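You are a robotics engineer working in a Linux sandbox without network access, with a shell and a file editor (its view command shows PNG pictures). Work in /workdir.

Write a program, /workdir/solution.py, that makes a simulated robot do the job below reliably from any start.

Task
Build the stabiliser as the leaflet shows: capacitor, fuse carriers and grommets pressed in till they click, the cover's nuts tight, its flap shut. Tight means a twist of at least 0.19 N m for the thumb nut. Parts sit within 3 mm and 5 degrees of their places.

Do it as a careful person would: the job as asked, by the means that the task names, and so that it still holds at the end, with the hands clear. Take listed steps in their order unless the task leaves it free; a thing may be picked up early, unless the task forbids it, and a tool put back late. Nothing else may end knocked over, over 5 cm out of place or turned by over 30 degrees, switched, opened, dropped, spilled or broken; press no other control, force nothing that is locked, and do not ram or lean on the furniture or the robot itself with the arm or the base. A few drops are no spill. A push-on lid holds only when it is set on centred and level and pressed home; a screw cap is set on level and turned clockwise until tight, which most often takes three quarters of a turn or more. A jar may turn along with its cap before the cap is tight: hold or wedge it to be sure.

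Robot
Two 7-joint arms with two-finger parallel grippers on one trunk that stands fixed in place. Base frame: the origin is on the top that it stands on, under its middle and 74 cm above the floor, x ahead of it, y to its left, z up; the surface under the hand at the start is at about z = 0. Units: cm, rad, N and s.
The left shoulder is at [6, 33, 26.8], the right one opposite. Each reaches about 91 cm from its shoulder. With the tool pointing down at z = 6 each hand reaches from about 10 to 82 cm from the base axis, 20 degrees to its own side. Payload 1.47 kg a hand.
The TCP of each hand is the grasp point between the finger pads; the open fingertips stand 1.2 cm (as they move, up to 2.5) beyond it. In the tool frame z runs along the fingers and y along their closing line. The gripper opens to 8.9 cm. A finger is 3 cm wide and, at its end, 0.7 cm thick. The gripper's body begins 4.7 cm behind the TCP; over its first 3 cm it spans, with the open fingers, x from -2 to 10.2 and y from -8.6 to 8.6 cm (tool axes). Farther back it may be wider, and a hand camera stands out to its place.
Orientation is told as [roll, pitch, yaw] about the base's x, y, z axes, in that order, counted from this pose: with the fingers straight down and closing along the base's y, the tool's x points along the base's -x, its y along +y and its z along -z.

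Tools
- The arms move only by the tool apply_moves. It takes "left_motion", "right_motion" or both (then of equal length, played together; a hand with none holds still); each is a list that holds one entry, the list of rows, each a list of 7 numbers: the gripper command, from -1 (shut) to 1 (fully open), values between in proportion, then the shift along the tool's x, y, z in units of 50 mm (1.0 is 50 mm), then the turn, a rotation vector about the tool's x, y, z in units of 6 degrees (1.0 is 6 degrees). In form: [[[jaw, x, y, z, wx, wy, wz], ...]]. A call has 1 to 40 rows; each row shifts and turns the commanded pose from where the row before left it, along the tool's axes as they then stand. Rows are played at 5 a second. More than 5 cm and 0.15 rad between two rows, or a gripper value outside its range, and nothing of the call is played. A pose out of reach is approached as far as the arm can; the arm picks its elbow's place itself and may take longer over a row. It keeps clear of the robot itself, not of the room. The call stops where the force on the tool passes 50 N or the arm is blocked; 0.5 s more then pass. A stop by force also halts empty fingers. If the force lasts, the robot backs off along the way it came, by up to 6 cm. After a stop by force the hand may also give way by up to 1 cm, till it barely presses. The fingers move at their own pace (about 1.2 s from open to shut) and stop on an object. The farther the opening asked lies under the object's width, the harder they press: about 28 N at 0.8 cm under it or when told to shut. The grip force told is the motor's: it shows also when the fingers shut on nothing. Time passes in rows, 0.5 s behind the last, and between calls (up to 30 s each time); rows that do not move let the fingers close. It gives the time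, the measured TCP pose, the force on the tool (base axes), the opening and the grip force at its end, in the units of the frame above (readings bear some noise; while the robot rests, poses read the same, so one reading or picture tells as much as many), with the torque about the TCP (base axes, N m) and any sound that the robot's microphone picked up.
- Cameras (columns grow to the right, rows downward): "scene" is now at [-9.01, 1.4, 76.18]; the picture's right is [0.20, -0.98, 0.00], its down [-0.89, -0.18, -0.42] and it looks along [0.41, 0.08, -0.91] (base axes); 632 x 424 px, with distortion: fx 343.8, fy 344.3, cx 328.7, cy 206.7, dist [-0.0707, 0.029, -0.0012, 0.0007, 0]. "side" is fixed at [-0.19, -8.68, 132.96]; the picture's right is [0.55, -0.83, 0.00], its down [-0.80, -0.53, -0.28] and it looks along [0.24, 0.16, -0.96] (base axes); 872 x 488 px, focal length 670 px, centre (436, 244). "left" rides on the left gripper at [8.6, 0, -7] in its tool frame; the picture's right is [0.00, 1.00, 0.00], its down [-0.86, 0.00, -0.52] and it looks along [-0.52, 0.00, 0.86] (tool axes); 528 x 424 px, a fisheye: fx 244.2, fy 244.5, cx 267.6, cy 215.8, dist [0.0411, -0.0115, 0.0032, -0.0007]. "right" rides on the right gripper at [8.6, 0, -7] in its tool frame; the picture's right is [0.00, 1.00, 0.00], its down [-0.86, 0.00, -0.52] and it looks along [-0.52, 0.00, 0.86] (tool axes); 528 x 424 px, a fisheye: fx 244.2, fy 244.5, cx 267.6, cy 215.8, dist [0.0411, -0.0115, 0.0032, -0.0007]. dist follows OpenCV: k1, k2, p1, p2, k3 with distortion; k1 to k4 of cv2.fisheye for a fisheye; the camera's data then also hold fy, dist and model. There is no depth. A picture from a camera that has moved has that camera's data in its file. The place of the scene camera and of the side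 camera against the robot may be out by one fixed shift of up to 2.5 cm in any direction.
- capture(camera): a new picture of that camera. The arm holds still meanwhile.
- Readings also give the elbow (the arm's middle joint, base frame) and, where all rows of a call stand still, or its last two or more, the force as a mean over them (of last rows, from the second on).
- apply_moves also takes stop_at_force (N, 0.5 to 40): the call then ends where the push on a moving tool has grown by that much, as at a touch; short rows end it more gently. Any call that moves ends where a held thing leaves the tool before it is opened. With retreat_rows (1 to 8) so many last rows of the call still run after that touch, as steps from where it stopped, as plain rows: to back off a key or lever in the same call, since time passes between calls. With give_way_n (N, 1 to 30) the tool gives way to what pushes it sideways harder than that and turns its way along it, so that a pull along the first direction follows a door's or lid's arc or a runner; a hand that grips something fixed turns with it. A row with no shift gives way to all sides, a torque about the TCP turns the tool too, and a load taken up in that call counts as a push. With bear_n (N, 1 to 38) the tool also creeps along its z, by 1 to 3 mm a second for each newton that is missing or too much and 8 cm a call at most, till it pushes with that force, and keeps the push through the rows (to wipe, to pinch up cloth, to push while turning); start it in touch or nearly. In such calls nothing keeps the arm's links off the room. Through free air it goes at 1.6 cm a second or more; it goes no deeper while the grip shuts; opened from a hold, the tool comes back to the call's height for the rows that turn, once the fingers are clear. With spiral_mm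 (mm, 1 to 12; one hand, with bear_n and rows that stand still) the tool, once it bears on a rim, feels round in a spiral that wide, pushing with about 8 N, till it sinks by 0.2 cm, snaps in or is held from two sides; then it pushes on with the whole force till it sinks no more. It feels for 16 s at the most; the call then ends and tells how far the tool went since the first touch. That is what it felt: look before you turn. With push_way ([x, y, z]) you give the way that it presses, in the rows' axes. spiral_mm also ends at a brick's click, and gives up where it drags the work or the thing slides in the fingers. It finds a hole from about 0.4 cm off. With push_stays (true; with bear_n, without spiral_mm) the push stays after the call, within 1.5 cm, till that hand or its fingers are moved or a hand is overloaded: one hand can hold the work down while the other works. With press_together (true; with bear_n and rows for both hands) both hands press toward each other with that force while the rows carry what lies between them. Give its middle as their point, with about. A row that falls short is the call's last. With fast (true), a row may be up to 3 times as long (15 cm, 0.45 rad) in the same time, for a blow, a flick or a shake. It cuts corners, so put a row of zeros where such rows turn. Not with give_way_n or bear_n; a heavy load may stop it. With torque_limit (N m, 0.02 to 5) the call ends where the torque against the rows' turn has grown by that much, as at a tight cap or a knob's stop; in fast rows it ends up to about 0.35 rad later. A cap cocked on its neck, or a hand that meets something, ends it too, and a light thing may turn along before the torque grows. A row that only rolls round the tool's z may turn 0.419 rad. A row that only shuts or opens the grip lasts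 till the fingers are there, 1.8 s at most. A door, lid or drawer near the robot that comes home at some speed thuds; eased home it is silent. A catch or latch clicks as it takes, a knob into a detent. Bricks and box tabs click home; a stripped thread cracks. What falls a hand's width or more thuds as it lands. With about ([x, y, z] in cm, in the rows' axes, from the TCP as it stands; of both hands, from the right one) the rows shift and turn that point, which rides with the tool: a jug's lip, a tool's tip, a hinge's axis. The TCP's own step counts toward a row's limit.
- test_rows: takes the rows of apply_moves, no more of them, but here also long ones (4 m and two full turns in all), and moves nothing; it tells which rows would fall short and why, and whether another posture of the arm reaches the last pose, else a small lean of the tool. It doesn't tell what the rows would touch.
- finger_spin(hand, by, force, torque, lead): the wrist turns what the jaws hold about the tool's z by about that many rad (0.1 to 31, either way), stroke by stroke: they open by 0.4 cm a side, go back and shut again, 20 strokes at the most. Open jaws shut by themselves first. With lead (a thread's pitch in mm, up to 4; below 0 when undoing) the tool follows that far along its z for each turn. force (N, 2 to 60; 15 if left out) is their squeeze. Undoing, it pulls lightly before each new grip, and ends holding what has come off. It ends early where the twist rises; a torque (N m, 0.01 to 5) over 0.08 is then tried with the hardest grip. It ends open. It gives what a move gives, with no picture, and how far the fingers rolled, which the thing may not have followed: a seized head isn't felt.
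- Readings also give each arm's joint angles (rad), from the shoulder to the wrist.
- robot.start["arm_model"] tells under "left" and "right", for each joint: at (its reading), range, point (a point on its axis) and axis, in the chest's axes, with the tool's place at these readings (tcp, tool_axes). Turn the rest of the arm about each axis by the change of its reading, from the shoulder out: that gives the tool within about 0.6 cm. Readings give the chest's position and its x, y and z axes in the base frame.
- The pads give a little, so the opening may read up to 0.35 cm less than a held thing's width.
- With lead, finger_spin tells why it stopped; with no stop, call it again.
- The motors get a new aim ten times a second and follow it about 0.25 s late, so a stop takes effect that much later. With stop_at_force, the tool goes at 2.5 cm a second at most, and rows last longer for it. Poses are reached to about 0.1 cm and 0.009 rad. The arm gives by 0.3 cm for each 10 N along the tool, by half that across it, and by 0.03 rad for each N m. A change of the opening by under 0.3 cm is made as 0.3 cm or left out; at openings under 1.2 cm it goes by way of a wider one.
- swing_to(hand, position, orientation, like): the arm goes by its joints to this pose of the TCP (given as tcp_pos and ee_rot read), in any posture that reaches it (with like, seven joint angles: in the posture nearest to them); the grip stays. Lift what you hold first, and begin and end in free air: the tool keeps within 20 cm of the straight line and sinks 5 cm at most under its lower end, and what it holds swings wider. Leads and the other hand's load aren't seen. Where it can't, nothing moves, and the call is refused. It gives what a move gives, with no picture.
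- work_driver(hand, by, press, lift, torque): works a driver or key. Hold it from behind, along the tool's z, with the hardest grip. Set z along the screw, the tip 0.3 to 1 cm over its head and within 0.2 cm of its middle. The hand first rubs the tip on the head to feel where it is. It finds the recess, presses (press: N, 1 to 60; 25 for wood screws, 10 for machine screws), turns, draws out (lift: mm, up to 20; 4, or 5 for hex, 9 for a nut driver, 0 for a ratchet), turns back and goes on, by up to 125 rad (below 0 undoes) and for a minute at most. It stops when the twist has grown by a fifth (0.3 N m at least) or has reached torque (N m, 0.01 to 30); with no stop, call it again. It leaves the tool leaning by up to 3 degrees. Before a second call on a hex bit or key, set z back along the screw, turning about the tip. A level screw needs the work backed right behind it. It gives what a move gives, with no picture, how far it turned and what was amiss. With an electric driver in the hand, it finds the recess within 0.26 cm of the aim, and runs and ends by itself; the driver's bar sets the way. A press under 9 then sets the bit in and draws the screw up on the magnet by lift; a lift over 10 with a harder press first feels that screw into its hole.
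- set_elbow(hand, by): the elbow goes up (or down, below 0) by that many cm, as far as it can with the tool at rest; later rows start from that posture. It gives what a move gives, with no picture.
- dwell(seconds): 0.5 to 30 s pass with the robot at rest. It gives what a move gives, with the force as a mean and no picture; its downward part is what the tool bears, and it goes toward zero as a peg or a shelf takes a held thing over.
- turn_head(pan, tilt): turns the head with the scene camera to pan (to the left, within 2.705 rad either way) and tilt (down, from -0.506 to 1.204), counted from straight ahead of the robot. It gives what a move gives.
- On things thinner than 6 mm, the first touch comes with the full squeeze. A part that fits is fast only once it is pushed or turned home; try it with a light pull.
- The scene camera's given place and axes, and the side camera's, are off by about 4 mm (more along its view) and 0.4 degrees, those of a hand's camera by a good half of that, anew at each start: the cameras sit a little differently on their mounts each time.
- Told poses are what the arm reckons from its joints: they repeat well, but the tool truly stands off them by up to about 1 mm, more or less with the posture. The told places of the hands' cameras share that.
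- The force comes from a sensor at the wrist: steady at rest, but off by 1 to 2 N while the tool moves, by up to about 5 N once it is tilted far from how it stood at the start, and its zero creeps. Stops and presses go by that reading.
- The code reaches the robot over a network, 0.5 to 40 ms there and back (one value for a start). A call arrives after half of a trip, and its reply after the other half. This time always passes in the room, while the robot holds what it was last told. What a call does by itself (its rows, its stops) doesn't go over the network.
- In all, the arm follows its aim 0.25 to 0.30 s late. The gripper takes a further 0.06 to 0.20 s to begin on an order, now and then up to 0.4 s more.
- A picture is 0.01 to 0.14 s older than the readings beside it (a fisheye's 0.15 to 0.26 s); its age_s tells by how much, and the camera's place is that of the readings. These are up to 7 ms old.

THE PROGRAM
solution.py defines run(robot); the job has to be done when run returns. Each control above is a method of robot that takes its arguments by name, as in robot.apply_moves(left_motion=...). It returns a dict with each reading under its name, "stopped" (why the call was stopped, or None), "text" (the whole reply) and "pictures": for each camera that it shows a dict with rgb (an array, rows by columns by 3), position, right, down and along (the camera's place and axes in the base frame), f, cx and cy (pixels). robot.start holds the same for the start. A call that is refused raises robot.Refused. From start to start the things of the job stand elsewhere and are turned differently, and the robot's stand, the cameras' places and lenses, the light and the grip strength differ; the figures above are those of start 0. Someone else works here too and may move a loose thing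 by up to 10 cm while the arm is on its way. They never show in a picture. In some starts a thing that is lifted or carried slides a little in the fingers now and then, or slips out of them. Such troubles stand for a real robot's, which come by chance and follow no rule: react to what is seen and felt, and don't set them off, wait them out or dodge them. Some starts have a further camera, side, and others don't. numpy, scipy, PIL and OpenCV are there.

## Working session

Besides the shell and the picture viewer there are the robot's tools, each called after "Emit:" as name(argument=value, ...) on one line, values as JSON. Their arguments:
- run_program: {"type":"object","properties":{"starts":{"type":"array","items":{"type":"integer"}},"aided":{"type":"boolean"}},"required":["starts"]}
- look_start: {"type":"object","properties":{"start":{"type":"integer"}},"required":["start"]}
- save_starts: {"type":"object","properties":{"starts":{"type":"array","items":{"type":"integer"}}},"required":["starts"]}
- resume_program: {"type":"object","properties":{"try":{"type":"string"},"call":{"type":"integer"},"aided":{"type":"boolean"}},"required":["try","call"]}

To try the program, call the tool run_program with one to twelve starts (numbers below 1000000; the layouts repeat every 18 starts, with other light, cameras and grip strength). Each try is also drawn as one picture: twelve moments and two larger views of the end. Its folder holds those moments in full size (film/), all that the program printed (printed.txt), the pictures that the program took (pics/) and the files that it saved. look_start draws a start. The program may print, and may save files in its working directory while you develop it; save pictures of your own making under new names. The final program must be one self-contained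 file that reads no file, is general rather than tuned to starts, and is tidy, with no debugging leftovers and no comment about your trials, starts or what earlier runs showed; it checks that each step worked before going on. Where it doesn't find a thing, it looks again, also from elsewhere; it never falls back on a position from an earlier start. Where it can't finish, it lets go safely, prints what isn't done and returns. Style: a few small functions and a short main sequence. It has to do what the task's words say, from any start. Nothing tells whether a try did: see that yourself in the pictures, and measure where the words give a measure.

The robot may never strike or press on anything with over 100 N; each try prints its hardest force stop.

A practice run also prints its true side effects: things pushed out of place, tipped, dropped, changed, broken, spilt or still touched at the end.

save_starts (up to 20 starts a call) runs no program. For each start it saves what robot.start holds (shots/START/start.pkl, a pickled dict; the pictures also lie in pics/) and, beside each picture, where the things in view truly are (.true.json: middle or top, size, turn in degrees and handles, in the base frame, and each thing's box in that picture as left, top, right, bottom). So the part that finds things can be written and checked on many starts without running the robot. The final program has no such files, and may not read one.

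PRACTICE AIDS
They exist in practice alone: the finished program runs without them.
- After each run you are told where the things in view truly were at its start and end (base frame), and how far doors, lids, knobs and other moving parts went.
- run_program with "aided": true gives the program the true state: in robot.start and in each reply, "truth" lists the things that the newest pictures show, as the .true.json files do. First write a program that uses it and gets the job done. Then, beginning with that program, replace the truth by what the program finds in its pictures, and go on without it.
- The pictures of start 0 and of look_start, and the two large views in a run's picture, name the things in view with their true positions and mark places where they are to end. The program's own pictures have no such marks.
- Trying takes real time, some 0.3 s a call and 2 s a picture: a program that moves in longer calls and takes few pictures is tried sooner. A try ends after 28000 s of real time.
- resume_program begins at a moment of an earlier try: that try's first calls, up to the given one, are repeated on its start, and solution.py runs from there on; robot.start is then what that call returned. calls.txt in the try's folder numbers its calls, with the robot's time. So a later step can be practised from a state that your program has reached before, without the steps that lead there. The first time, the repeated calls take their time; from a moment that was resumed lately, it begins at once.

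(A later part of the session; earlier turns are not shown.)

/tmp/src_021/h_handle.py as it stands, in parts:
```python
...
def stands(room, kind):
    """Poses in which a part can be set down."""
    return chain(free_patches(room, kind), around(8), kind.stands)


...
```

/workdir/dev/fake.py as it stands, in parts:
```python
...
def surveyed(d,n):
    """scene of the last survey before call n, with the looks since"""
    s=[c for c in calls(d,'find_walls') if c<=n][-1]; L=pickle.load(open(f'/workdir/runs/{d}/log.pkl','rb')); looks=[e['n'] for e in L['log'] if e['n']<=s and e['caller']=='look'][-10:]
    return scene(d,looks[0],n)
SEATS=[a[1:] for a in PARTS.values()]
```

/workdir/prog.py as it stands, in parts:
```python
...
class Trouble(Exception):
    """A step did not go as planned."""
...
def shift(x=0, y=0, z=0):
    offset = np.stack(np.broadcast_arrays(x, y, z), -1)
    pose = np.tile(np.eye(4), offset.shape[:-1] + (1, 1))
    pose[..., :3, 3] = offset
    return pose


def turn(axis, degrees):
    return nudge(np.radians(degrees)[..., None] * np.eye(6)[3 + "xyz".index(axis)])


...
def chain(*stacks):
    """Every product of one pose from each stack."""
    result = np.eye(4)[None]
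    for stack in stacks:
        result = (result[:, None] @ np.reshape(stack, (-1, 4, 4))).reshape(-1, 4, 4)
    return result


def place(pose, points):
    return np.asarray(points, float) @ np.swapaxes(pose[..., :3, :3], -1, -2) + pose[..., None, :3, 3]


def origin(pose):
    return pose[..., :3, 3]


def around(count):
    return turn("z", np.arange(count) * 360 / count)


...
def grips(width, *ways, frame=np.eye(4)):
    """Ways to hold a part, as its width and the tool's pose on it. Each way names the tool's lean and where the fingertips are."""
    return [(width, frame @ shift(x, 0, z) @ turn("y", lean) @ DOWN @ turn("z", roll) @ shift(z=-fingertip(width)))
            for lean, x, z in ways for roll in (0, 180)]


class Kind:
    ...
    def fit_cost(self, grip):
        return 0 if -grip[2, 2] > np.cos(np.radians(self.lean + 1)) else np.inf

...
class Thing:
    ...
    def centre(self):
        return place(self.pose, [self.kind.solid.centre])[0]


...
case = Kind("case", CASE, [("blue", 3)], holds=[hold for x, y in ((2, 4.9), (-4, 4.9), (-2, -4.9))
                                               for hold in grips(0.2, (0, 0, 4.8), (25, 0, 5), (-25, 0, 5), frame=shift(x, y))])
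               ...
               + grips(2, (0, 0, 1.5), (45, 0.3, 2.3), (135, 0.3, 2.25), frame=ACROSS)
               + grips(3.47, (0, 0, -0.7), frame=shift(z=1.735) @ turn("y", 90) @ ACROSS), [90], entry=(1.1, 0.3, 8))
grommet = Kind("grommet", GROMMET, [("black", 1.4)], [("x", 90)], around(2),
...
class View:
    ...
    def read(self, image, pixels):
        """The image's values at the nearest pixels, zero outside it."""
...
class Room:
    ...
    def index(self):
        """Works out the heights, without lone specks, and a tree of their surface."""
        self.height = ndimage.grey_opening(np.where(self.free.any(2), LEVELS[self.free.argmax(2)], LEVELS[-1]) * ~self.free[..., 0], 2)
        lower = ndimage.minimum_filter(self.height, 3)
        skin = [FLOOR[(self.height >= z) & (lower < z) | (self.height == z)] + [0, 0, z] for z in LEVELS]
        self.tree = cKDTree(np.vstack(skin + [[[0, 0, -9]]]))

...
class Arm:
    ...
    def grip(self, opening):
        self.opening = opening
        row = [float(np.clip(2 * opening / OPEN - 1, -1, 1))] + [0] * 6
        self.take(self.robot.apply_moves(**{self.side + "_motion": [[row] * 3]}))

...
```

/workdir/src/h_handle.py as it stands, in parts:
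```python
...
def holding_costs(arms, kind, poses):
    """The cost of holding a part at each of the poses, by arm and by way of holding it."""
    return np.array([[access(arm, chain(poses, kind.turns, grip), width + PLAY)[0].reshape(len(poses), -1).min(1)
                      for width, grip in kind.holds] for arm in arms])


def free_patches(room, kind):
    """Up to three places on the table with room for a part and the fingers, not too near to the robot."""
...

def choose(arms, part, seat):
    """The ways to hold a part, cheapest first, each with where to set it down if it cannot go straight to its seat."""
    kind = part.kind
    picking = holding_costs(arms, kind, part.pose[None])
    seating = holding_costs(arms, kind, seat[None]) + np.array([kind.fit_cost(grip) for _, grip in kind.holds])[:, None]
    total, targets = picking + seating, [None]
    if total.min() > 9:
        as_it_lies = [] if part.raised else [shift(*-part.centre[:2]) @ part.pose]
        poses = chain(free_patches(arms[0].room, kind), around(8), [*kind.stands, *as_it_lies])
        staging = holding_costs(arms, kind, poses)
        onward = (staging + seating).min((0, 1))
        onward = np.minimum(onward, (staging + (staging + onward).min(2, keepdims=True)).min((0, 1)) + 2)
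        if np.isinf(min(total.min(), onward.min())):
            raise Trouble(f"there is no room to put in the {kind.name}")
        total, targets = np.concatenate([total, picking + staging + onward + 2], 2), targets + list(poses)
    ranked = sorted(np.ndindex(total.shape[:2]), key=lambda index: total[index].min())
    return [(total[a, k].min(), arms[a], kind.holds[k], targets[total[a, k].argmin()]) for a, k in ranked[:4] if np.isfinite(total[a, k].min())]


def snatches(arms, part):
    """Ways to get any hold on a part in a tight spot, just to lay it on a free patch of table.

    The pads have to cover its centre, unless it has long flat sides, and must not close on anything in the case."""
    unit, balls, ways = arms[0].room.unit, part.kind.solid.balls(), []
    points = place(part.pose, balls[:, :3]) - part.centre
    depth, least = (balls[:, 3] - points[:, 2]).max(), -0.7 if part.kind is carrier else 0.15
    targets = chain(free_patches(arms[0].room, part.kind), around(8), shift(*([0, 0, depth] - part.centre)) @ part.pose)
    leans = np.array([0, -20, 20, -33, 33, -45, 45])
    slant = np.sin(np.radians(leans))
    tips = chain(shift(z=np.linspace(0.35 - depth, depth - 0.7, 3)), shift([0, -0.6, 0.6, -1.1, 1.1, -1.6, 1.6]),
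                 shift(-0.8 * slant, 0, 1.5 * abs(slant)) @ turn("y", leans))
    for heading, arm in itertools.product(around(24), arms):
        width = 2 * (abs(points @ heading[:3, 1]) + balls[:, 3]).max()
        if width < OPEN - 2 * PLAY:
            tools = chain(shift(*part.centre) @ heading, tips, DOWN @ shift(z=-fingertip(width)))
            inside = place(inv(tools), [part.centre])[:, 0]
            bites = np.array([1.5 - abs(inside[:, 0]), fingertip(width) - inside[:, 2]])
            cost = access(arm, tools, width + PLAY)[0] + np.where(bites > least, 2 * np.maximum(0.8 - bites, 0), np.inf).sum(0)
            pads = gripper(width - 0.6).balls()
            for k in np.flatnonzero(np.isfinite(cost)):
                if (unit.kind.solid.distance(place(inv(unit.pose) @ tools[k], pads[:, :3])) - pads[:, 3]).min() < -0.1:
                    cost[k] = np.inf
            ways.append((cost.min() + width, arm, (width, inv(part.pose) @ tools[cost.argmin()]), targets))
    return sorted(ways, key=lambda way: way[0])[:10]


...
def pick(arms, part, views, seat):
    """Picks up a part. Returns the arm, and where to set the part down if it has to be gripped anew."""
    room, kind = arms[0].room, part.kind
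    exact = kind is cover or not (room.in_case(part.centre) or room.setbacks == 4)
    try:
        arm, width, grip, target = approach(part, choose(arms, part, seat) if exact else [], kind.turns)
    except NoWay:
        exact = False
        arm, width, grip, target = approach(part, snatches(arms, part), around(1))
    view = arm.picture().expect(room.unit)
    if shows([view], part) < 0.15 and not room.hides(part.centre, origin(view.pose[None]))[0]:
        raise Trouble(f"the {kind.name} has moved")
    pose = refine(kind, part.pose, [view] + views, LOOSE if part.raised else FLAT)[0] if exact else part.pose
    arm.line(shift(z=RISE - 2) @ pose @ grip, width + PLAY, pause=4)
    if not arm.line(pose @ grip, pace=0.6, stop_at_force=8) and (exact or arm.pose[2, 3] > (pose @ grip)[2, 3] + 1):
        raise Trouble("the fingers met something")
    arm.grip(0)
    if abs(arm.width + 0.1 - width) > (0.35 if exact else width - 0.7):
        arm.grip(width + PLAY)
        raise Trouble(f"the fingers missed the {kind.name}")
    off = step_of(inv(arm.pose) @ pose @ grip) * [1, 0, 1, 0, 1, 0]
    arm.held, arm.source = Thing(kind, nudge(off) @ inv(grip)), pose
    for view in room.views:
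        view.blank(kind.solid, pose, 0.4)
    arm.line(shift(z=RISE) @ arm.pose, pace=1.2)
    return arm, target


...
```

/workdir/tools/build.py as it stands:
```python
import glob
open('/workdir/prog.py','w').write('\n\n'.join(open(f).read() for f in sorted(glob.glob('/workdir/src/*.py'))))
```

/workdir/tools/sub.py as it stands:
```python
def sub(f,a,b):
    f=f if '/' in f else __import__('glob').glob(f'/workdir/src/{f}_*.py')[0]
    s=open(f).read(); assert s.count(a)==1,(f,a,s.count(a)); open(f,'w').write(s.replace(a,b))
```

```bash
cd /workdir; PYTHONPATH=tools python - <<'E'
from sub import sub
sub('b','grips(3.47, (0, 0, -0.7), frame','grips(3.47, (0, 0, -0.7), (45, 0.3, 0.3), frame')
s=open('src/h_handle.py').read()
a=s.index('def choose('); b=s.index('    leans = np.array')
s=s[:a]+'''def seating_costs(arms, kind, seat):
    return holding_costs(arms, kind, seat[None]) + np.array([kind.fit_cost(grip) for _, grip in kind.holds])[:, None]


def stopovers(arms, part, seat, stands):
    """Poses on the table in which to grip a part anew: as it lies now, and in other stands.

    Returns them with the costs of holding it there and of getting it from there to its seat."""
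    kind, seating = part.kind, seating_costs(arms, part.kind, seat)
    balls = kind.solid.balls()
    lowered = shift(*-part.centre[:2], (balls[:, 3] - place(part.pose, balls[:, :3])[:, 2]).max()) @ part.pose
    poses = chain(free_patches(arms[0].room, kind), around(8), [lowered, *stands])
    staging = holding_costs(arms, kind, poses)
    onward = (staging + seating).min((0, 1))
    if np.isinf(seating.min()):
        raise Trouble(f"there is no room to put in the {kind.name}")
    for _ in range(2):
        onward = np.minimum(onward, (staging + (staging + onward).min(2, keepdims=True)).min((0, 1)) + 2)
    return poses, staging, onward


def choose(arms, part, seat):
    """The ways to hold a part, cheapest first, each with where to set it down if it cannot go straight to its seat."""
    kind = part.kind
    picking = holding_costs(arms, kind, part.pose[None])
    total, targets = picking + seating_costs(arms, kind, seat), [None]
    if total.min() > 9:
        poses, staging, onward = stopovers(arms, part, seat)
        total, targets = np.concatenate([total, picking + staging + onward + 2], 2), targets + list(poses)
    ranked = sorted(np.ndindex(total.shape[:2]), key=lambda index: total[index].min())
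    return [(total[a, k].min(), arms[a], kind.holds[k], targets[total[a, k].argmin()]) for a, k in ranked[:4] if np.isfinite(total[a, k].min())]


def snatches(arms, part, seat):
    """Ways to get any hold on a part in a tight spot, just to lay it where it is easier to grip.

    The pads have to cover its centre, unless it has long flat sides, and must not close on anything in the case."""
    unit, balls, ways = arms[0].room.unit, part.kind.solid.balls(), []
    points = place(part.pose, balls[:, :3]) - part.centre
    depth, least = (balls[:, 3] - points[:, 2]).max(), -0.7 if part.kind is carrier else 0.15
    poses, _, onward = stopovers(arms, part, seat)
    poses, onward = poses[::len(part.kind.stands) + 1], onward[::len(part.kind.stands) + 1]
    targets = poses[onward <= onward.min() + 4]
'''+s[b:]
s=s.replace('def stopovers(arms, part, seat, stands):','def stopovers(arms, part, seat):').replace('[lowered, *stands]','[lowered, *kind.stands]').replace('as it lies now, and in other stands.','by turns as it lies now and in its stands.')
s=s.replace('''    onward = (staging + seating).min((0, 1))
    if np.isinf(seating.min()):
        raise Trouble(f"there is no room to put in the {kind.name}")
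''','''    onward = (staging + seating).min((0, 1))
''').replace('''    balls = kind.solid.balls()
    lowered''','''    if np.isinf(seating.min()):
        raise Trouble(f"there is no room to put in the {kind.name}")
    balls = kind.solid.balls()
    lowered''').replace('snatches(arms, part), around(1)','snatches(arms, part, seat), around(1)')
open('src/h_handle.py','w').write(s)
E
cat > /tmp/t1.py <<'E'
from fake import *
import time
print([(k.name,[round((k.solid.balls()[:,3]-place(r,k.solid.balls()[:,:3])[:,2]).max(),2) for r in k.rests]) for k in (capacitor,carrier,grommet,nut,cover)])
for d,n in [('028_start63',298),('028_start57',135),('028_start64',135),('028_start71',100),('027_start41',135),('028_start54',240)]:
    room,arms,vs=surveyed(d,n); pa=free_patches(room,carrier); print(d,origin(pa)[:,:2].tolist())
    for kind,seat in (SEATS[0],SEATS[2],SEATS[3],SEATS[6]):
        out=[]
        for rest in kind.rests[1:]:
            P=Thing(kind,pa[0]@turn('z',-15)@rest)
            try:
                w=choose(arms,P,room.unit.pose@seat)
                if w: out.append(f'{w[0][0]:.1f}')
                else: o=stopovers(arms,P,room.unit.pose@seat)[2][::len(kind.stands)+1]; out.append(f'snatch{o.min():.0f}/{np.isfinite(o).sum()}')
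            except Trouble as e: out.append('noroom')
        print('  ',kind.name,out,end='')
    print()
E
tools/py /tmp/t1.py
```

```text
[('capacitor', [np.float64(0.0), np.float64(-0.0)]), ('fuse carrier', [np.float64(0.0), np.float64(-0.0), np.float64(-0.0), np.float64(-0.0)]), ('grommet', [np.float64(0.0), np.float64(-0.0)]), ('thumb nut', [np.float64(0.0), np.float64(-0.0), np.float64(-0.0)]), ('cover', [np.float64(0.0)])]
028_start63 [[37.0, -4.0], [33.0, 20.0], [17.0, -24.0]]
   capacitor ['snatch6/10']   fuse carrier ['6.1', '14.2', '13.6']   grommet ['6.8']   thumb nut ['6.3', '13.6']
028_start57 [[37.0, 0.0], [41.0, -12.0], [37.0, 16.0]]
   capacitor ['snatch6/12']   fuse carrier ['7.0', '11.7', '13.2']   grommet ['6.9']   thumb nut ['snatch6/19', '12.8']
028_start64 [[33.0, 12.0], [17.0, 12.0], [37.0, -20.0]]
   capacitor ['snatch6/8']   fuse carrier ['7.2', '17.9', '19.3']   grommet ['snatch7/5']   thumb nut ['snatchinf/0', 'snatchinf/0']
028_start71 [[17.0, 12.0], [21.0, 24.0], [41.0, 8.0]]
   capacitor ['5.9']   fuse carrier ['3.0', '10.4', '8.7']   grommet ['8.1']   thumb nut ['8.9', '15.9']
027_start41 [[17.0, -12.0], [37.0, 24.0], [29.0, -12.0]]
   capacitor ['6.2']   fuse carrier ['3.3', '10.9', '11.6']   grommet ['snatch7/6']   thumb nut ['9.9', '17.3']
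028_start54 [[29.0, 24.0], [41.0, -8.0], [17.0, 24.0]]
   capacitor ['snatch6/14']   fuse carrier ['6.1', '10.9', '12.5']   grommet ['snatch6/10']   thumb nut ['5.8', '12.6']
```

```bash
cd /workdir && python tools/build.py && cp tools/dev_solution.py solution.py && cat solution.py && wc -l prog.py src/*.py
```

```text
import sys; sys.path[:0]=['/workdir','/workdir/dev']
import debug
def run(robot): debug.run(robot)
  1553 prog.py
   185 src/a_shapes.py
    93 src/b_parts.py
   111 src/c_pictures.py
   153 src/d_fitting.py
   126 src/e_room.py
   237 src/f_arm.py
   187 src/g_look.py
   235 src/h_handle.py
   210 src/i_job.py
  3090 total
```

Emit:
run_program(starts=[55,56,58,59,60,61,66,67,63], aided=true)

```text
start 55: the program ran to its end; ended at 1056 s after 367 calls; force stops 0; side effects: none; picture: runs/029_start55/film.png
truly, at the start (base frame, cm): stabiliser case middle [25.0, 11.9, 4.1], turned 56.0 degrees; painted cover middle [47.2, -28.6, 2.1], turned 139.0 degrees; capacitor middle [31.6, 33.3, 2.3], turned -72.0 degrees; fuse carrier middle [43.1, 8.2, 1.0], turned 51.0 degrees; fuse carrier middle [36.7, 4.9, 1.0], turned -4.0 degrees; cable grommet middle [6.2, 19.9, 1.2], turned 73.0 degrees; cable grommet middle [42.3, 40.4, 1.2], turned 170.0 degrees; thumb nut middle [43.0, -3.8, 0.7], turned -87.0 degrees; thumb nut middle [51.7, -2.3, 0.7], turned -95.0 degrees; punch holder middle [45.1, 55.0, 2.8], turned -90.0 degrees; stripper plate middle [35.6, 50.0, 0.5], turned -90.0 degrees; die plate middle [26.6, 50.0, 0.7], turned -90.0 degrees; leaflet middle [64.7, 13.9, 13.3], turned -89.0 degrees; leaflet middle [62.4, 70.0, 13.3], turned -90.0 degrees
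truly, at the end (base frame, cm): stabiliser case middle [25.3, 11.6, 4.1], turned 53.0 degrees; painted cover middle [25.3, 11.5, 8.0], turned -36.0 degrees; capacitor middle [28.3, 17.9, 3.1], turned -30.0 degrees; fuse carrier middle [21.8, 6.7, 4.1], turned 53.0 degrees; fuse carrier middle [24.1, 9.9, 4.1], turned 53.0 degrees; cable grommet middle [32.8, 13.5, 4.5], turned -127.0 degrees; cable grommet middle [30.1, 9.8, 4.5], turned 53.0 degrees; thumb nut middle [19.6, 3.9, 7.6], turned -135.0 degrees; thumb nut middle [31.1, 19.3, 7.6], turned -117.0 degrees
truly, parts that move: fuse flap turns from 0 (shut) to 110 (open) degrees: 114.1 at the start, -0 to 115 on the way, -0 at the end

start 56: the program ran to its end; ended at 868 s after 306 calls; force stops 0; side effects: none; picture: runs/029_start56/film.png
truly, at the start (base frame, cm): stabiliser case middle [23.5, -5.2, 4.1], turned 144.0 degrees; painted cover middle [45.6, -45.4, 2.1], turned -158.0 degrees; capacitor middle [28.6, 10.7, 2.3], turned -139.0 degrees; fuse carrier middle [41.0, 21.1, 2.4], turned -78.0 degrees; fuse carrier middle [22.2, 23.8, 1.0], turned 136.0 degrees; cable grommet middle [39.6, 32.4, 1.2], turned 33.0 degrees; cable grommet middle [41.4, -6.3, 1.2], turned 157.0 degrees; thumb nut middle [40.4, -16.0, 0.7], turned 9.0 degrees; thumb nut middle [50.1, -19.3, 0.7], turned 38.0 degrees; leaflet middle [61.2, 13.5, 13.3], turned -94.0 degrees; fuse flap middle [48.7, -39.8, 4.4], turned to 114.1 degrees (shut 0.0, open 110.0); stripper plate middle [35.6, 40.0, 0.5], turned -90.0 degrees; die plate middle [26.6, 40.0, 0.7], turned -90.0 degrees; punch holder middle [45.1, 45.0, 2.8], turned -90.0 degrees
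truly, at the end (base frame, cm): stabiliser case middle [23.4, -5.3, 4.1], turned 145.0 degrees; painted cover middle [23.5, -5.2, 8.0], turned 55.0 degrees; capacitor middle [17.1, -2.5, 3.1], turned 160.0 degrees; fuse carrier middle [28.4, -8.8, 4.1], turned 145.0 degrees; fuse carrier middle [25.2, -6.5, 4.1], turned 145.0 degrees; cable grommet middle [21.4, 2.2, 4.5], turned -35.0 degrees; cable grommet middle [25.1, -0.5, 4.5], turned 145.0 degrees; thumb nut middle [31.3, -10.8, 7.6], turned 7.0 degrees; thumb nut middle [15.6, 0.3, 7.6], turned 59.0 degrees
truly, parts that move: fuse flap turns from 0 (shut) to 110 (open) degrees: 114.1 at the start, -0 to 115 on the way, -0 at the end

start 58: the program ran to its end; ended at 1012 s after 355 calls; force stops 0; side effects: none; picture: runs/029_start58/film.png
truly, at the start (base frame, cm): stabiliser case middle [32.3, 5.6, 4.1], turned 3.0 degrees; painted cover middle [45.4, -29.9, 2.1], turned 52.0 degrees; capacitor middle [27.9, 33.4, 2.3], turned -177.0 degrees; fuse carrier middle [42.4, -4.1, 1.0], turned -78.0 degrees; fuse carrier middle [34.3, 31.8, 1.0], turned 0.0 degrees; cable grommet middle [44.7, 34.9, 1.2], turned -104.0 degrees; cable grommet middle [20.9, 27.7, 1.2], turned 51.0 degrees; thumb nut middle [37.4, -13.9, 0.7], turned 108.0 degrees; thumb nut middle [43.8, -15.3, 0.7], turned 62.0 degrees; punch holder middle [45.1, 55.0, 2.8], turned -90.0 degrees; stripper plate middle [35.6, 50.0, 0.5], turned -90.0 degrees; die plate middle [26.6, 50.0, 0.7], turned -90.0 degrees; leaflet middle [64.4, 18.9, 13.3], turned -91.0 degrees; leaflet middle [62.5, 70.0, 13.3], turned -90.0 degrees; fuse flap middle [45.5, -36.3, 4.4], turned to 114.1 degrees (shut 0.0, open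 110.0)
truly, at the end (base frame, cm): stabiliser case middle [32.3, 5.4, 4.1], turned 3.0 degrees; painted cover middle [32.4, 5.4, 8.0], turned -87.0 degrees; capacitor middle [39.0, 7.2, 3.1], turned 180.0 degrees; fuse carrier middle [26.2, 5.1, 4.1], turned 3.0 degrees; fuse carrier middle [30.2, 5.3, 4.1], turned 3.0 degrees; cable grommet middle [34.0, 0.7, 4.5], turned -177.0 degrees; cable grommet middle [38.6, 0.9, 4.5], turned 4.0 degrees; thumb nut middle [22.7, 4.9, 7.6], turned 174.0 degrees; thumb nut middle [41.9, 6.0, 7.6], turned 68.0 degrees
truly, parts that move: fuse flap turns from 0 (shut) to 110 (open) degrees: 114.1 at the start, -0 to 115 on the way, -0 at the end

start 59: the program ran to its end; ended at 1362 s after 559 calls; force stops 0; side effects: none; picture: runs/029_start59/film.png
truly, at the start (base frame, cm): stabiliser case middle [6.5, 14.9, 4.1], turned -164.0 degrees; painted cover middle [38.4, -33.3, 2.8], turned -171.0 degrees; capacitor middle [36.4, -13.3, 2.3], turned -68.0 degrees; fuse carrier middle [35.9, -0.8, 1.0], turned -105.0 degrees; fuse carrier middle [24.3, 18.8, 1.0], turned 4.0 degrees; cable grommet middle [33.4, -3.9, 1.2], turned -4.0 degrees; cable grommet middle [44.5, -1.9, 1.2], turned -75.0 degrees; thumb nut middle [43.0, -31.3, 0.7], turned 147.0 degrees; thumb nut middle [21.5, -45.7, 0.7], turned 156.0 degrees; fuse flap middle [41.8, -28.7, 5.9], turned to 105.7 degrees (shut 0.0, open 110.0); leaflet middle [59.7, 6.5, 13.3], turned -94.0 degrees; stripper plate middle [30.6, 35.0, 0.5], turned -90.0 degrees; punch holder middle [40.1, 40.0, 2.8], turned -90.0 degrees; die plate middle [21.6, 35.0, 0.7], turned -90.0 degrees
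truly, at the end (base frame, cm): stabiliser case middle [18.0, 3.3, 4.1], turned 129.0 degrees; painted cover middle [17.9, 3.3, 8.0], turned 39.0 degrees; capacitor middle [12.6, 7.7, 3.1], turned -37.0 degrees; fuse carrier middle [21.8, -1.5, 4.1], turned 129.0 degrees; fuse carrier middle [19.3, 1.7, 4.1], turned 129.0 degrees; cable grommet middle [20.9, 7.4, 4.5], turned -51.0 degrees; cable grommet middle [18.0, 11.0, 4.5], turned 130.0 degrees; thumb nut middle [24.0, -4.2, 7.6], turned 132.0 degrees; thumb nut middle [11.9, 10.7, 7.6], turned -13.0 degrees
truly, parts that move: fuse flap turns from 0 (shut) to 110 (open) degrees: 105.7 at the start, -0 to 108.7 on the way, -0 at the end

start 60: the program ran to its end; ended at 1102 s after 410 calls; force stops 0; side effects: none; picture: runs/029_start60/film.png
truly, at the start (base frame, cm): stabiliser case middle [16.6, -16.2, 4.1], turned 10.0 degrees; painted cover middle [18.0, -49.0, 2.4], turned -114.0 degrees; capacitor middle [37.4, -17.7, 2.3], turned -82.0 degrees; fuse carrier middle [15.3, -2.4, 1.0], turned -120.0 degrees; fuse carrier middle [28.3, 8.7, 1.0], turned 122.0 degrees; cable grommet middle [25.6, 5.7, 1.2], turned 6.0 degrees; cable grommet middle [48.7, -5.8, 1.2], turned 10.0 degrees; thumb nut middle [26.4, -60.3, 0.7], turned 99.0 degrees; thumb nut middle [57.4, -46.0, 0.7], turned -76.0 degrees; leaflet middle [63.4, -15.2, 13.3], turned -96.0 degrees; punch holder middle [45.1, 25.0, 2.8], turned -90.0 degrees; fuse flap middle [16.3, -42.8, 4.6], turned to 112.8 degrees (shut 0.0, open 110.0); stripper plate middle [35.6, 20.0, 0.5], turned -90.0 degrees; die plate middle [26.6, 20.0, 0.7], turned -90.0 degrees
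truly, at the end (base frame, cm): stabiliser case middle [24.6, -16.2, 4.1], turned -60.0 degrees; painted cover middle [24.6, -16.3, 8.0], turned -150.0 degrees; capacitor middle [29.2, -21.4, 3.1], turned 51.0 degrees; fuse carrier middle [21.6, -10.9, 4.1], turned -60.0 degrees; fuse carrier middle [23.6, -14.4, 4.1], turned -60.0 degrees; cable grommet middle [21.1, -19.9, 4.5], turned 120.0 degrees; cable grommet middle [23.4, -23.8, 4.5], turned 120.0 degrees; thumb nut middle [29.4, -24.5, 7.6], turned 149.0 degrees; thumb nut middle [19.8, -7.9, 7.6], turned -84.0 degrees
truly, parts that move: fuse flap turns from 0 (shut) to 110 (open) degrees: 112.8 at the start, -0 to 115 on the way, -0 at the end

start 61: the program ran to its end; ended at 1329 s after 555 calls; force stops 0; side effects: none; picture: runs/029_start61/film.png
truly, at the start (base frame, cm): stabiliser case middle [31.2, 0.5, 4.1], turned -102.0 degrees; painted cover middle [47.3, -33.5, 2.1], turned 92.0 degrees; capacitor middle [16.4, 11.5, 2.3], turned -85.0 degrees; fuse carrier middle [24.7, 29.6, 1.0], turned -75.0 degrees; fuse carrier middle [27.9, 14.5, 1.0], turned -129.0 degrees; cable grommet middle [34.8, 27.1, 1.2], turned -28.0 degrees; cable grommet middle [17.0, 21.6, 1.2], turned -102.0 degrees; thumb nut middle [44.3, -9.8, 0.7], turned 75.0 degrees; thumb nut middle [47.2, -15.2, 0.7], turned 37.0 degrees; leaflet middle [63.2, 7.5, 13.3], turned -86.0 degrees; stripper plate middle [35.6, 45.0, 0.5], turned -90.0 degrees; punch holder middle [45.1, 50.0, 2.8], turned -90.0 degrees; die plate middle [26.6, 45.0, 0.7], turned -90.0 degrees; fuse flap middle [51.5, -38.4, 4.4], turned to 114.1 degrees (shut 0.0, open 110.0)
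truly, at the end (base frame, cm): stabiliser case middle [31.1, 0.4, 4.1], turned -101.0 degrees; painted cover middle [31.2, 0.3, 8.0], turned 168.0 degrees; capacitor middle [31.2, -6.5, 3.1], turned -30.0 degrees; fuse carrier middle [31.6, 2.4, 4.1], turned 79.0 degrees; fuse carrier middle [32.4, 6.4, 4.1], turned -101.0 degrees; cable grommet middle [26.1, 0.0, 4.5], turned -102.0 degrees; cable grommet middle [25.2, -4.5, 4.5], turned -101.0 degrees; thumb nut middle [29.2, -9.0, 7.6], turned 90.0 degrees; thumb nut middle [33.0, 9.8, 7.6], turned 98.0 degrees
truly, parts that move: fuse flap turns from 0 (shut) to 110 (open) degrees: 114.1 at the start, -0 to 115 on the way, -0 at the end

start 66: the program ran to its end; ended at 994 s after 354 calls; force stops 0; side effects: none; picture: runs/029_start66/film.png
truly, at the start (base frame, cm): stabiliser case middle [32.5, 6.6, 4.1], turned -97.0 degrees; painted cover middle [31.1, -32.6, 3.3], turned 102.0 degrees; capacitor middle [42.2, 1.5, 2.3], turned -19.0 degrees; fuse carrier middle [40.5, 24.5, 1.0], turned -108.0 degrees; fuse carrier middle [51.3, 22.3, 1.0], turned -16.0 degrees; cable grommet middle [32.6, -8.4, 1.2], turned -80.0 degrees; cable grommet middle [18.9, 14.4, 1.2], turned 131.0 degrees; thumb nut middle [47.8, 5.0, 0.7], turned 32.0 degrees; thumb nut middle [41.2, -13.1, 0.7], turned 99.0 degrees; punch holder middle [45.1, 45.0, 2.8], turned -90.0 degrees; stripper plate middle [35.6, 40.0, 0.5], turned -90.0 degrees; die plate middle [26.6, 40.0, 0.7], turned -90.0 degrees; fuse flap middle [36.0, -36.1, 6.1], turned to 109.9 degrees (shut 0.0, open 110.0); leaflet middle [66.8, 6.2, 13.3], turned -86.0 degrees; leaflet middle [62.5, 60.0, 13.3], turned -90.0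 degrees
truly, at the end (base frame, cm): stabiliser case middle [32.9, 6.8, 4.1], turned -96.0 degrees; painted cover middle [33.0, 6.7, 8.0], turned 174.0 degrees; capacitor middle [33.6, -0.1, 3.1], turned 36.0 degrees; fuse carrier middle [33.2, 8.9, 4.1], turned 84.0 degrees; fuse carrier middle [33.6, 12.9, 4.1], turned 84.0 degrees; cable grommet middle [27.4, 1.3, 4.5], turned -96.0 degrees; cable grommet middle [27.9, 5.9, 4.5], turned -96.0 degrees; thumb nut middle [33.9, 16.3, 7.6], turned 15.0 degrees; thumb nut middle [31.9, -2.8, 7.6], turned 103.0 degrees
truly, parts that move: fuse flap turns from 0 (shut) to 110 (open) degrees: 109.9 at the start, -0 to 114.2 on the way, -0 at the end

start 67: the program ran to its end; ended at 1064 s after 395 calls; force stops 0; side effects: none; picture: runs/029_start67/film.png
truly, at the start (base frame, cm): stabiliser case middle [19.2, 6.7, 4.1], turned 103.0 degrees; painted cover middle [26.4, -24.0, 3.2], turned 1.0 degrees; capacitor middle [28.4, 29.9, 2.3], turned 170.0 degrees; fuse carrier middle [34.9, -11.2, 1.0], turned -160.0 degrees; fuse carrier middle [38.3, -3.2, 1.0], turned 19.0 degrees; cable grommet middle [23.8, 29.2, 1.2], turned 14.0 degrees; cable grommet middle [30.3, 37.8, 1.2], turned 75.0 degrees; thumb nut middle [36.9, 7.8, 0.7], turned -29.0 degrees; thumb nut middle [43.2, -42.5, 0.7], turned 124.0 degrees; punch holder middle [40.1, 50.0, 2.8], turned -90.0 degrees; stripper plate middle [30.6, 45.0, 0.5], turned -90.0 degrees; leaflet middle [58.7, 4.4, 13.3], turned -93.0 degrees; fuse flap middle [21.6, -27.9, 5.8], turned to 110.7 degrees (shut 0.0, open 110.0); die plate middle [21.6, 45.0, 0.7], turned -90.0 degrees; leaflet middle [57.4, 65.0, 13.3], turned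 -90.0 degrees
truly, at the end (base frame, cm): stabiliser case middle [23.3, 10.6, 4.1], turned 104.0 degrees; painted cover middle [23.3, 10.6, 8.0], turned 14.0 degrees; capacitor middle [20.3, 16.9, 3.1], turned -123.0 degrees; fuse carrier middle [23.7, 8.6, 4.1], turned -76.0 degrees; fuse carrier middle [24.7, 4.7, 4.1], turned 104.0 degrees; cable grommet middle [26.6, 17.6, 4.5], turned -77.0 degrees; cable grommet middle [27.7, 13.1, 4.5], turned -77.0 degrees; thumb nut middle [25.5, 1.3, 7.6], turned -56.0 degrees; thumb nut middle [21.0, 20.0, 7.6], turned -129.0 degrees
truly, parts that move: fuse flap turns from 0 (shut) to 110 (open) degrees: 110.7 at the start, -0 to 114.7 on the way, -0 at the end

start 63: the program ran to its end; ended at 1201 s after 474 calls; force stops 0; side effects: none; picture: runs/029_start63/film.png
truly, at the start (base frame, cm): stabiliser case middle [24.0, -0.1, 4.1], turned -118.0 degrees; painted cover middle [46.9, -41.6, 2.1], turned -85.0 degrees; capacitor middle [21.1, 17.0, 2.3], turned -44.0 degrees; fuse carrier middle [34.8, 8.5, 1.8], turned 18.0 degrees; fuse carrier middle [36.8, 3.4, 1.0], turned -170.0 degrees; cable grommet middle [25.1, 24.0, 1.2], turned 86.0 degrees; cable grommet middle [46.7, -1.3, 1.2], turned 34.0 degrees; thumb nut middle [44.5, -40.2, 0.7], turned 142.0 degrees; thumb nut middle [39.5, -12.5, 0.7], turned -146.0 degrees; fuse flap middle [42.5, -36.9, 4.4], turned to 115.0 degrees (shut 0.0, open 110.0); leaflet middle [67.1, 4.8, 13.3], turned -93.0 degrees; stripper plate middle [35.6, 40.0, 0.5], turned -90.0 degrees; die plate middle [26.6, 40.0, 0.7], turned -90.0 degrees; punch holder middle [45.1, 45.0, 2.8], turned -90.0 degrees
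truly, at the end (base frame, cm): stabiliser case middle [23.9, 0.0, 4.1], turned -118.0 degrees; painted cover middle [24.0, 0.0, 8.0], turned 152.0 degrees; capacitor middle [21.9, -6.7, 3.1], turned -59.0 degrees; fuse carrier middle [26.9, 5.3, 4.1], turned 62.0 degrees; fuse carrier middle [24.9, 1.8, 4.1], turned -118.0 degrees; cable grommet middle [16.8, -3.0, 4.5], turned 61.0 degrees; cable grommet middle [19.0, 1.0, 4.5], turned 61.0 degrees; thumb nut middle [28.5, 8.4, 7.6], turned 141.0 degrees; thumb nut middle [19.4, -8.5, 7.6], turned 174.0 degrees
truly, parts that move: fuse flap turns from 0 (shut) to 110 (open) degrees: 115 at the start, -0 to 115 on the way, -0 at the end
```

```bash
cd /workdir && cp -r src /tmp/src_029; cat tools/lg; tools/lg 029 600 | grep -E "####|!|inspect|MOVE|REF|LEANT" | cut -c1-200 | head -100; grep -il leant runs/029*/log.txt; for d in runs/029*; do echo $d; grep -c "rose to the torque" $d/log.txt; tail -3 $d/printed.txt | cut -c1-200; done
```

```text
#!/bin/bash
# short log of runs: tools/lg 020
for d in /workdir/runs/$1*; do echo "#### ${d##*/}"; grep -E "^==|TROUBLE|OFFER|INJECT drop|SNATCH|INCASE|PUSHHOME|MOVECASE|leant|REFUSED|Error|^Stopped" $d/log.txt | sed -E 's/  TROUBLE (Trouble )?/!/; s/  OFFER/o/; s/  INJECT drop .* (u=\S+).*/DROP \1/; s/.*SNATCH (\S+).*/snatch \1/; s/.*INCASE .*local (\[[^]]*\]).*/incase \1/; s/.*PUSHHOME/push/; s/.*MOVECASE.*/MOVE/; s/.*INCASE nothing/incase none/; s/.*injected.*//; s/== STEP /\n/; s/ cpu.*//; s/^#[0-9]+ swing_to REFUSED (.{25}).*/REF \1/; s/NoWay the arm finds no free way.*/nw/; s/ < \[.(\w+).*/<\1/; s/^#([0-9]+) .*leant(.{60}).*/LEANT \1 \2/' | uniq -c | sed -E 's/^ *1 //; s/^ *([0-9]+) (.*)/\2 x\1/' | tr '\n' ';' | sed -E 's/;;+/\n/g; s/^;//' | cut -c1-${2:-600}; echo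; done
#### 029_start55
#### 029_start56
press_in fuse carrier call 80;REF it found no way there; no;o 0.59 +
#### 029_start58
#### 029_start59
press_in capacitor call 4;!nw x2;MOVE;!the fingers missed the capacitor<pick;incase none;o 1.36 b0.12 +
inspect  call 186
press_in fuse carrier call 234;!the fingers met something<pick;incase none;!the fingers met something<pick;o 0.59 +
inspect  call 357
#### 029_start60
press_in capacitor call 4;MOVE;o 0.23 +
press_in fuse carrier call 133;REF it found no way there; no;o 1.10 b0.74 +
#### 029_start61
press_in fuse carrier call 125;!the part slipped<take;incase none;!the part slipped<take;REF it found no way there; no x4;!the part slipped<take;incase none;REF it found no way there; no;o 0.66 +
inspect  call 363
#### 029_start63
press_in fuse carrier call 130;!the part slipped<take;incase none;!the fuse carrier has moved<pick;o 0.62 +
inspect  call 293
#### 029_start66
put_on cover call 234;!nw;o -0.09 +
#### 029_start67
press_in capacitor call 4;MOVE;o 0.33 +
runs/029_start55
2
runs/029_start56
2
runs/029_start58
2
runs/029_start59
2
runs/029_start60
2
runs/029_start61
2
runs/029_start63
2
runs/029_start66
2
runs/029_start67
2
```

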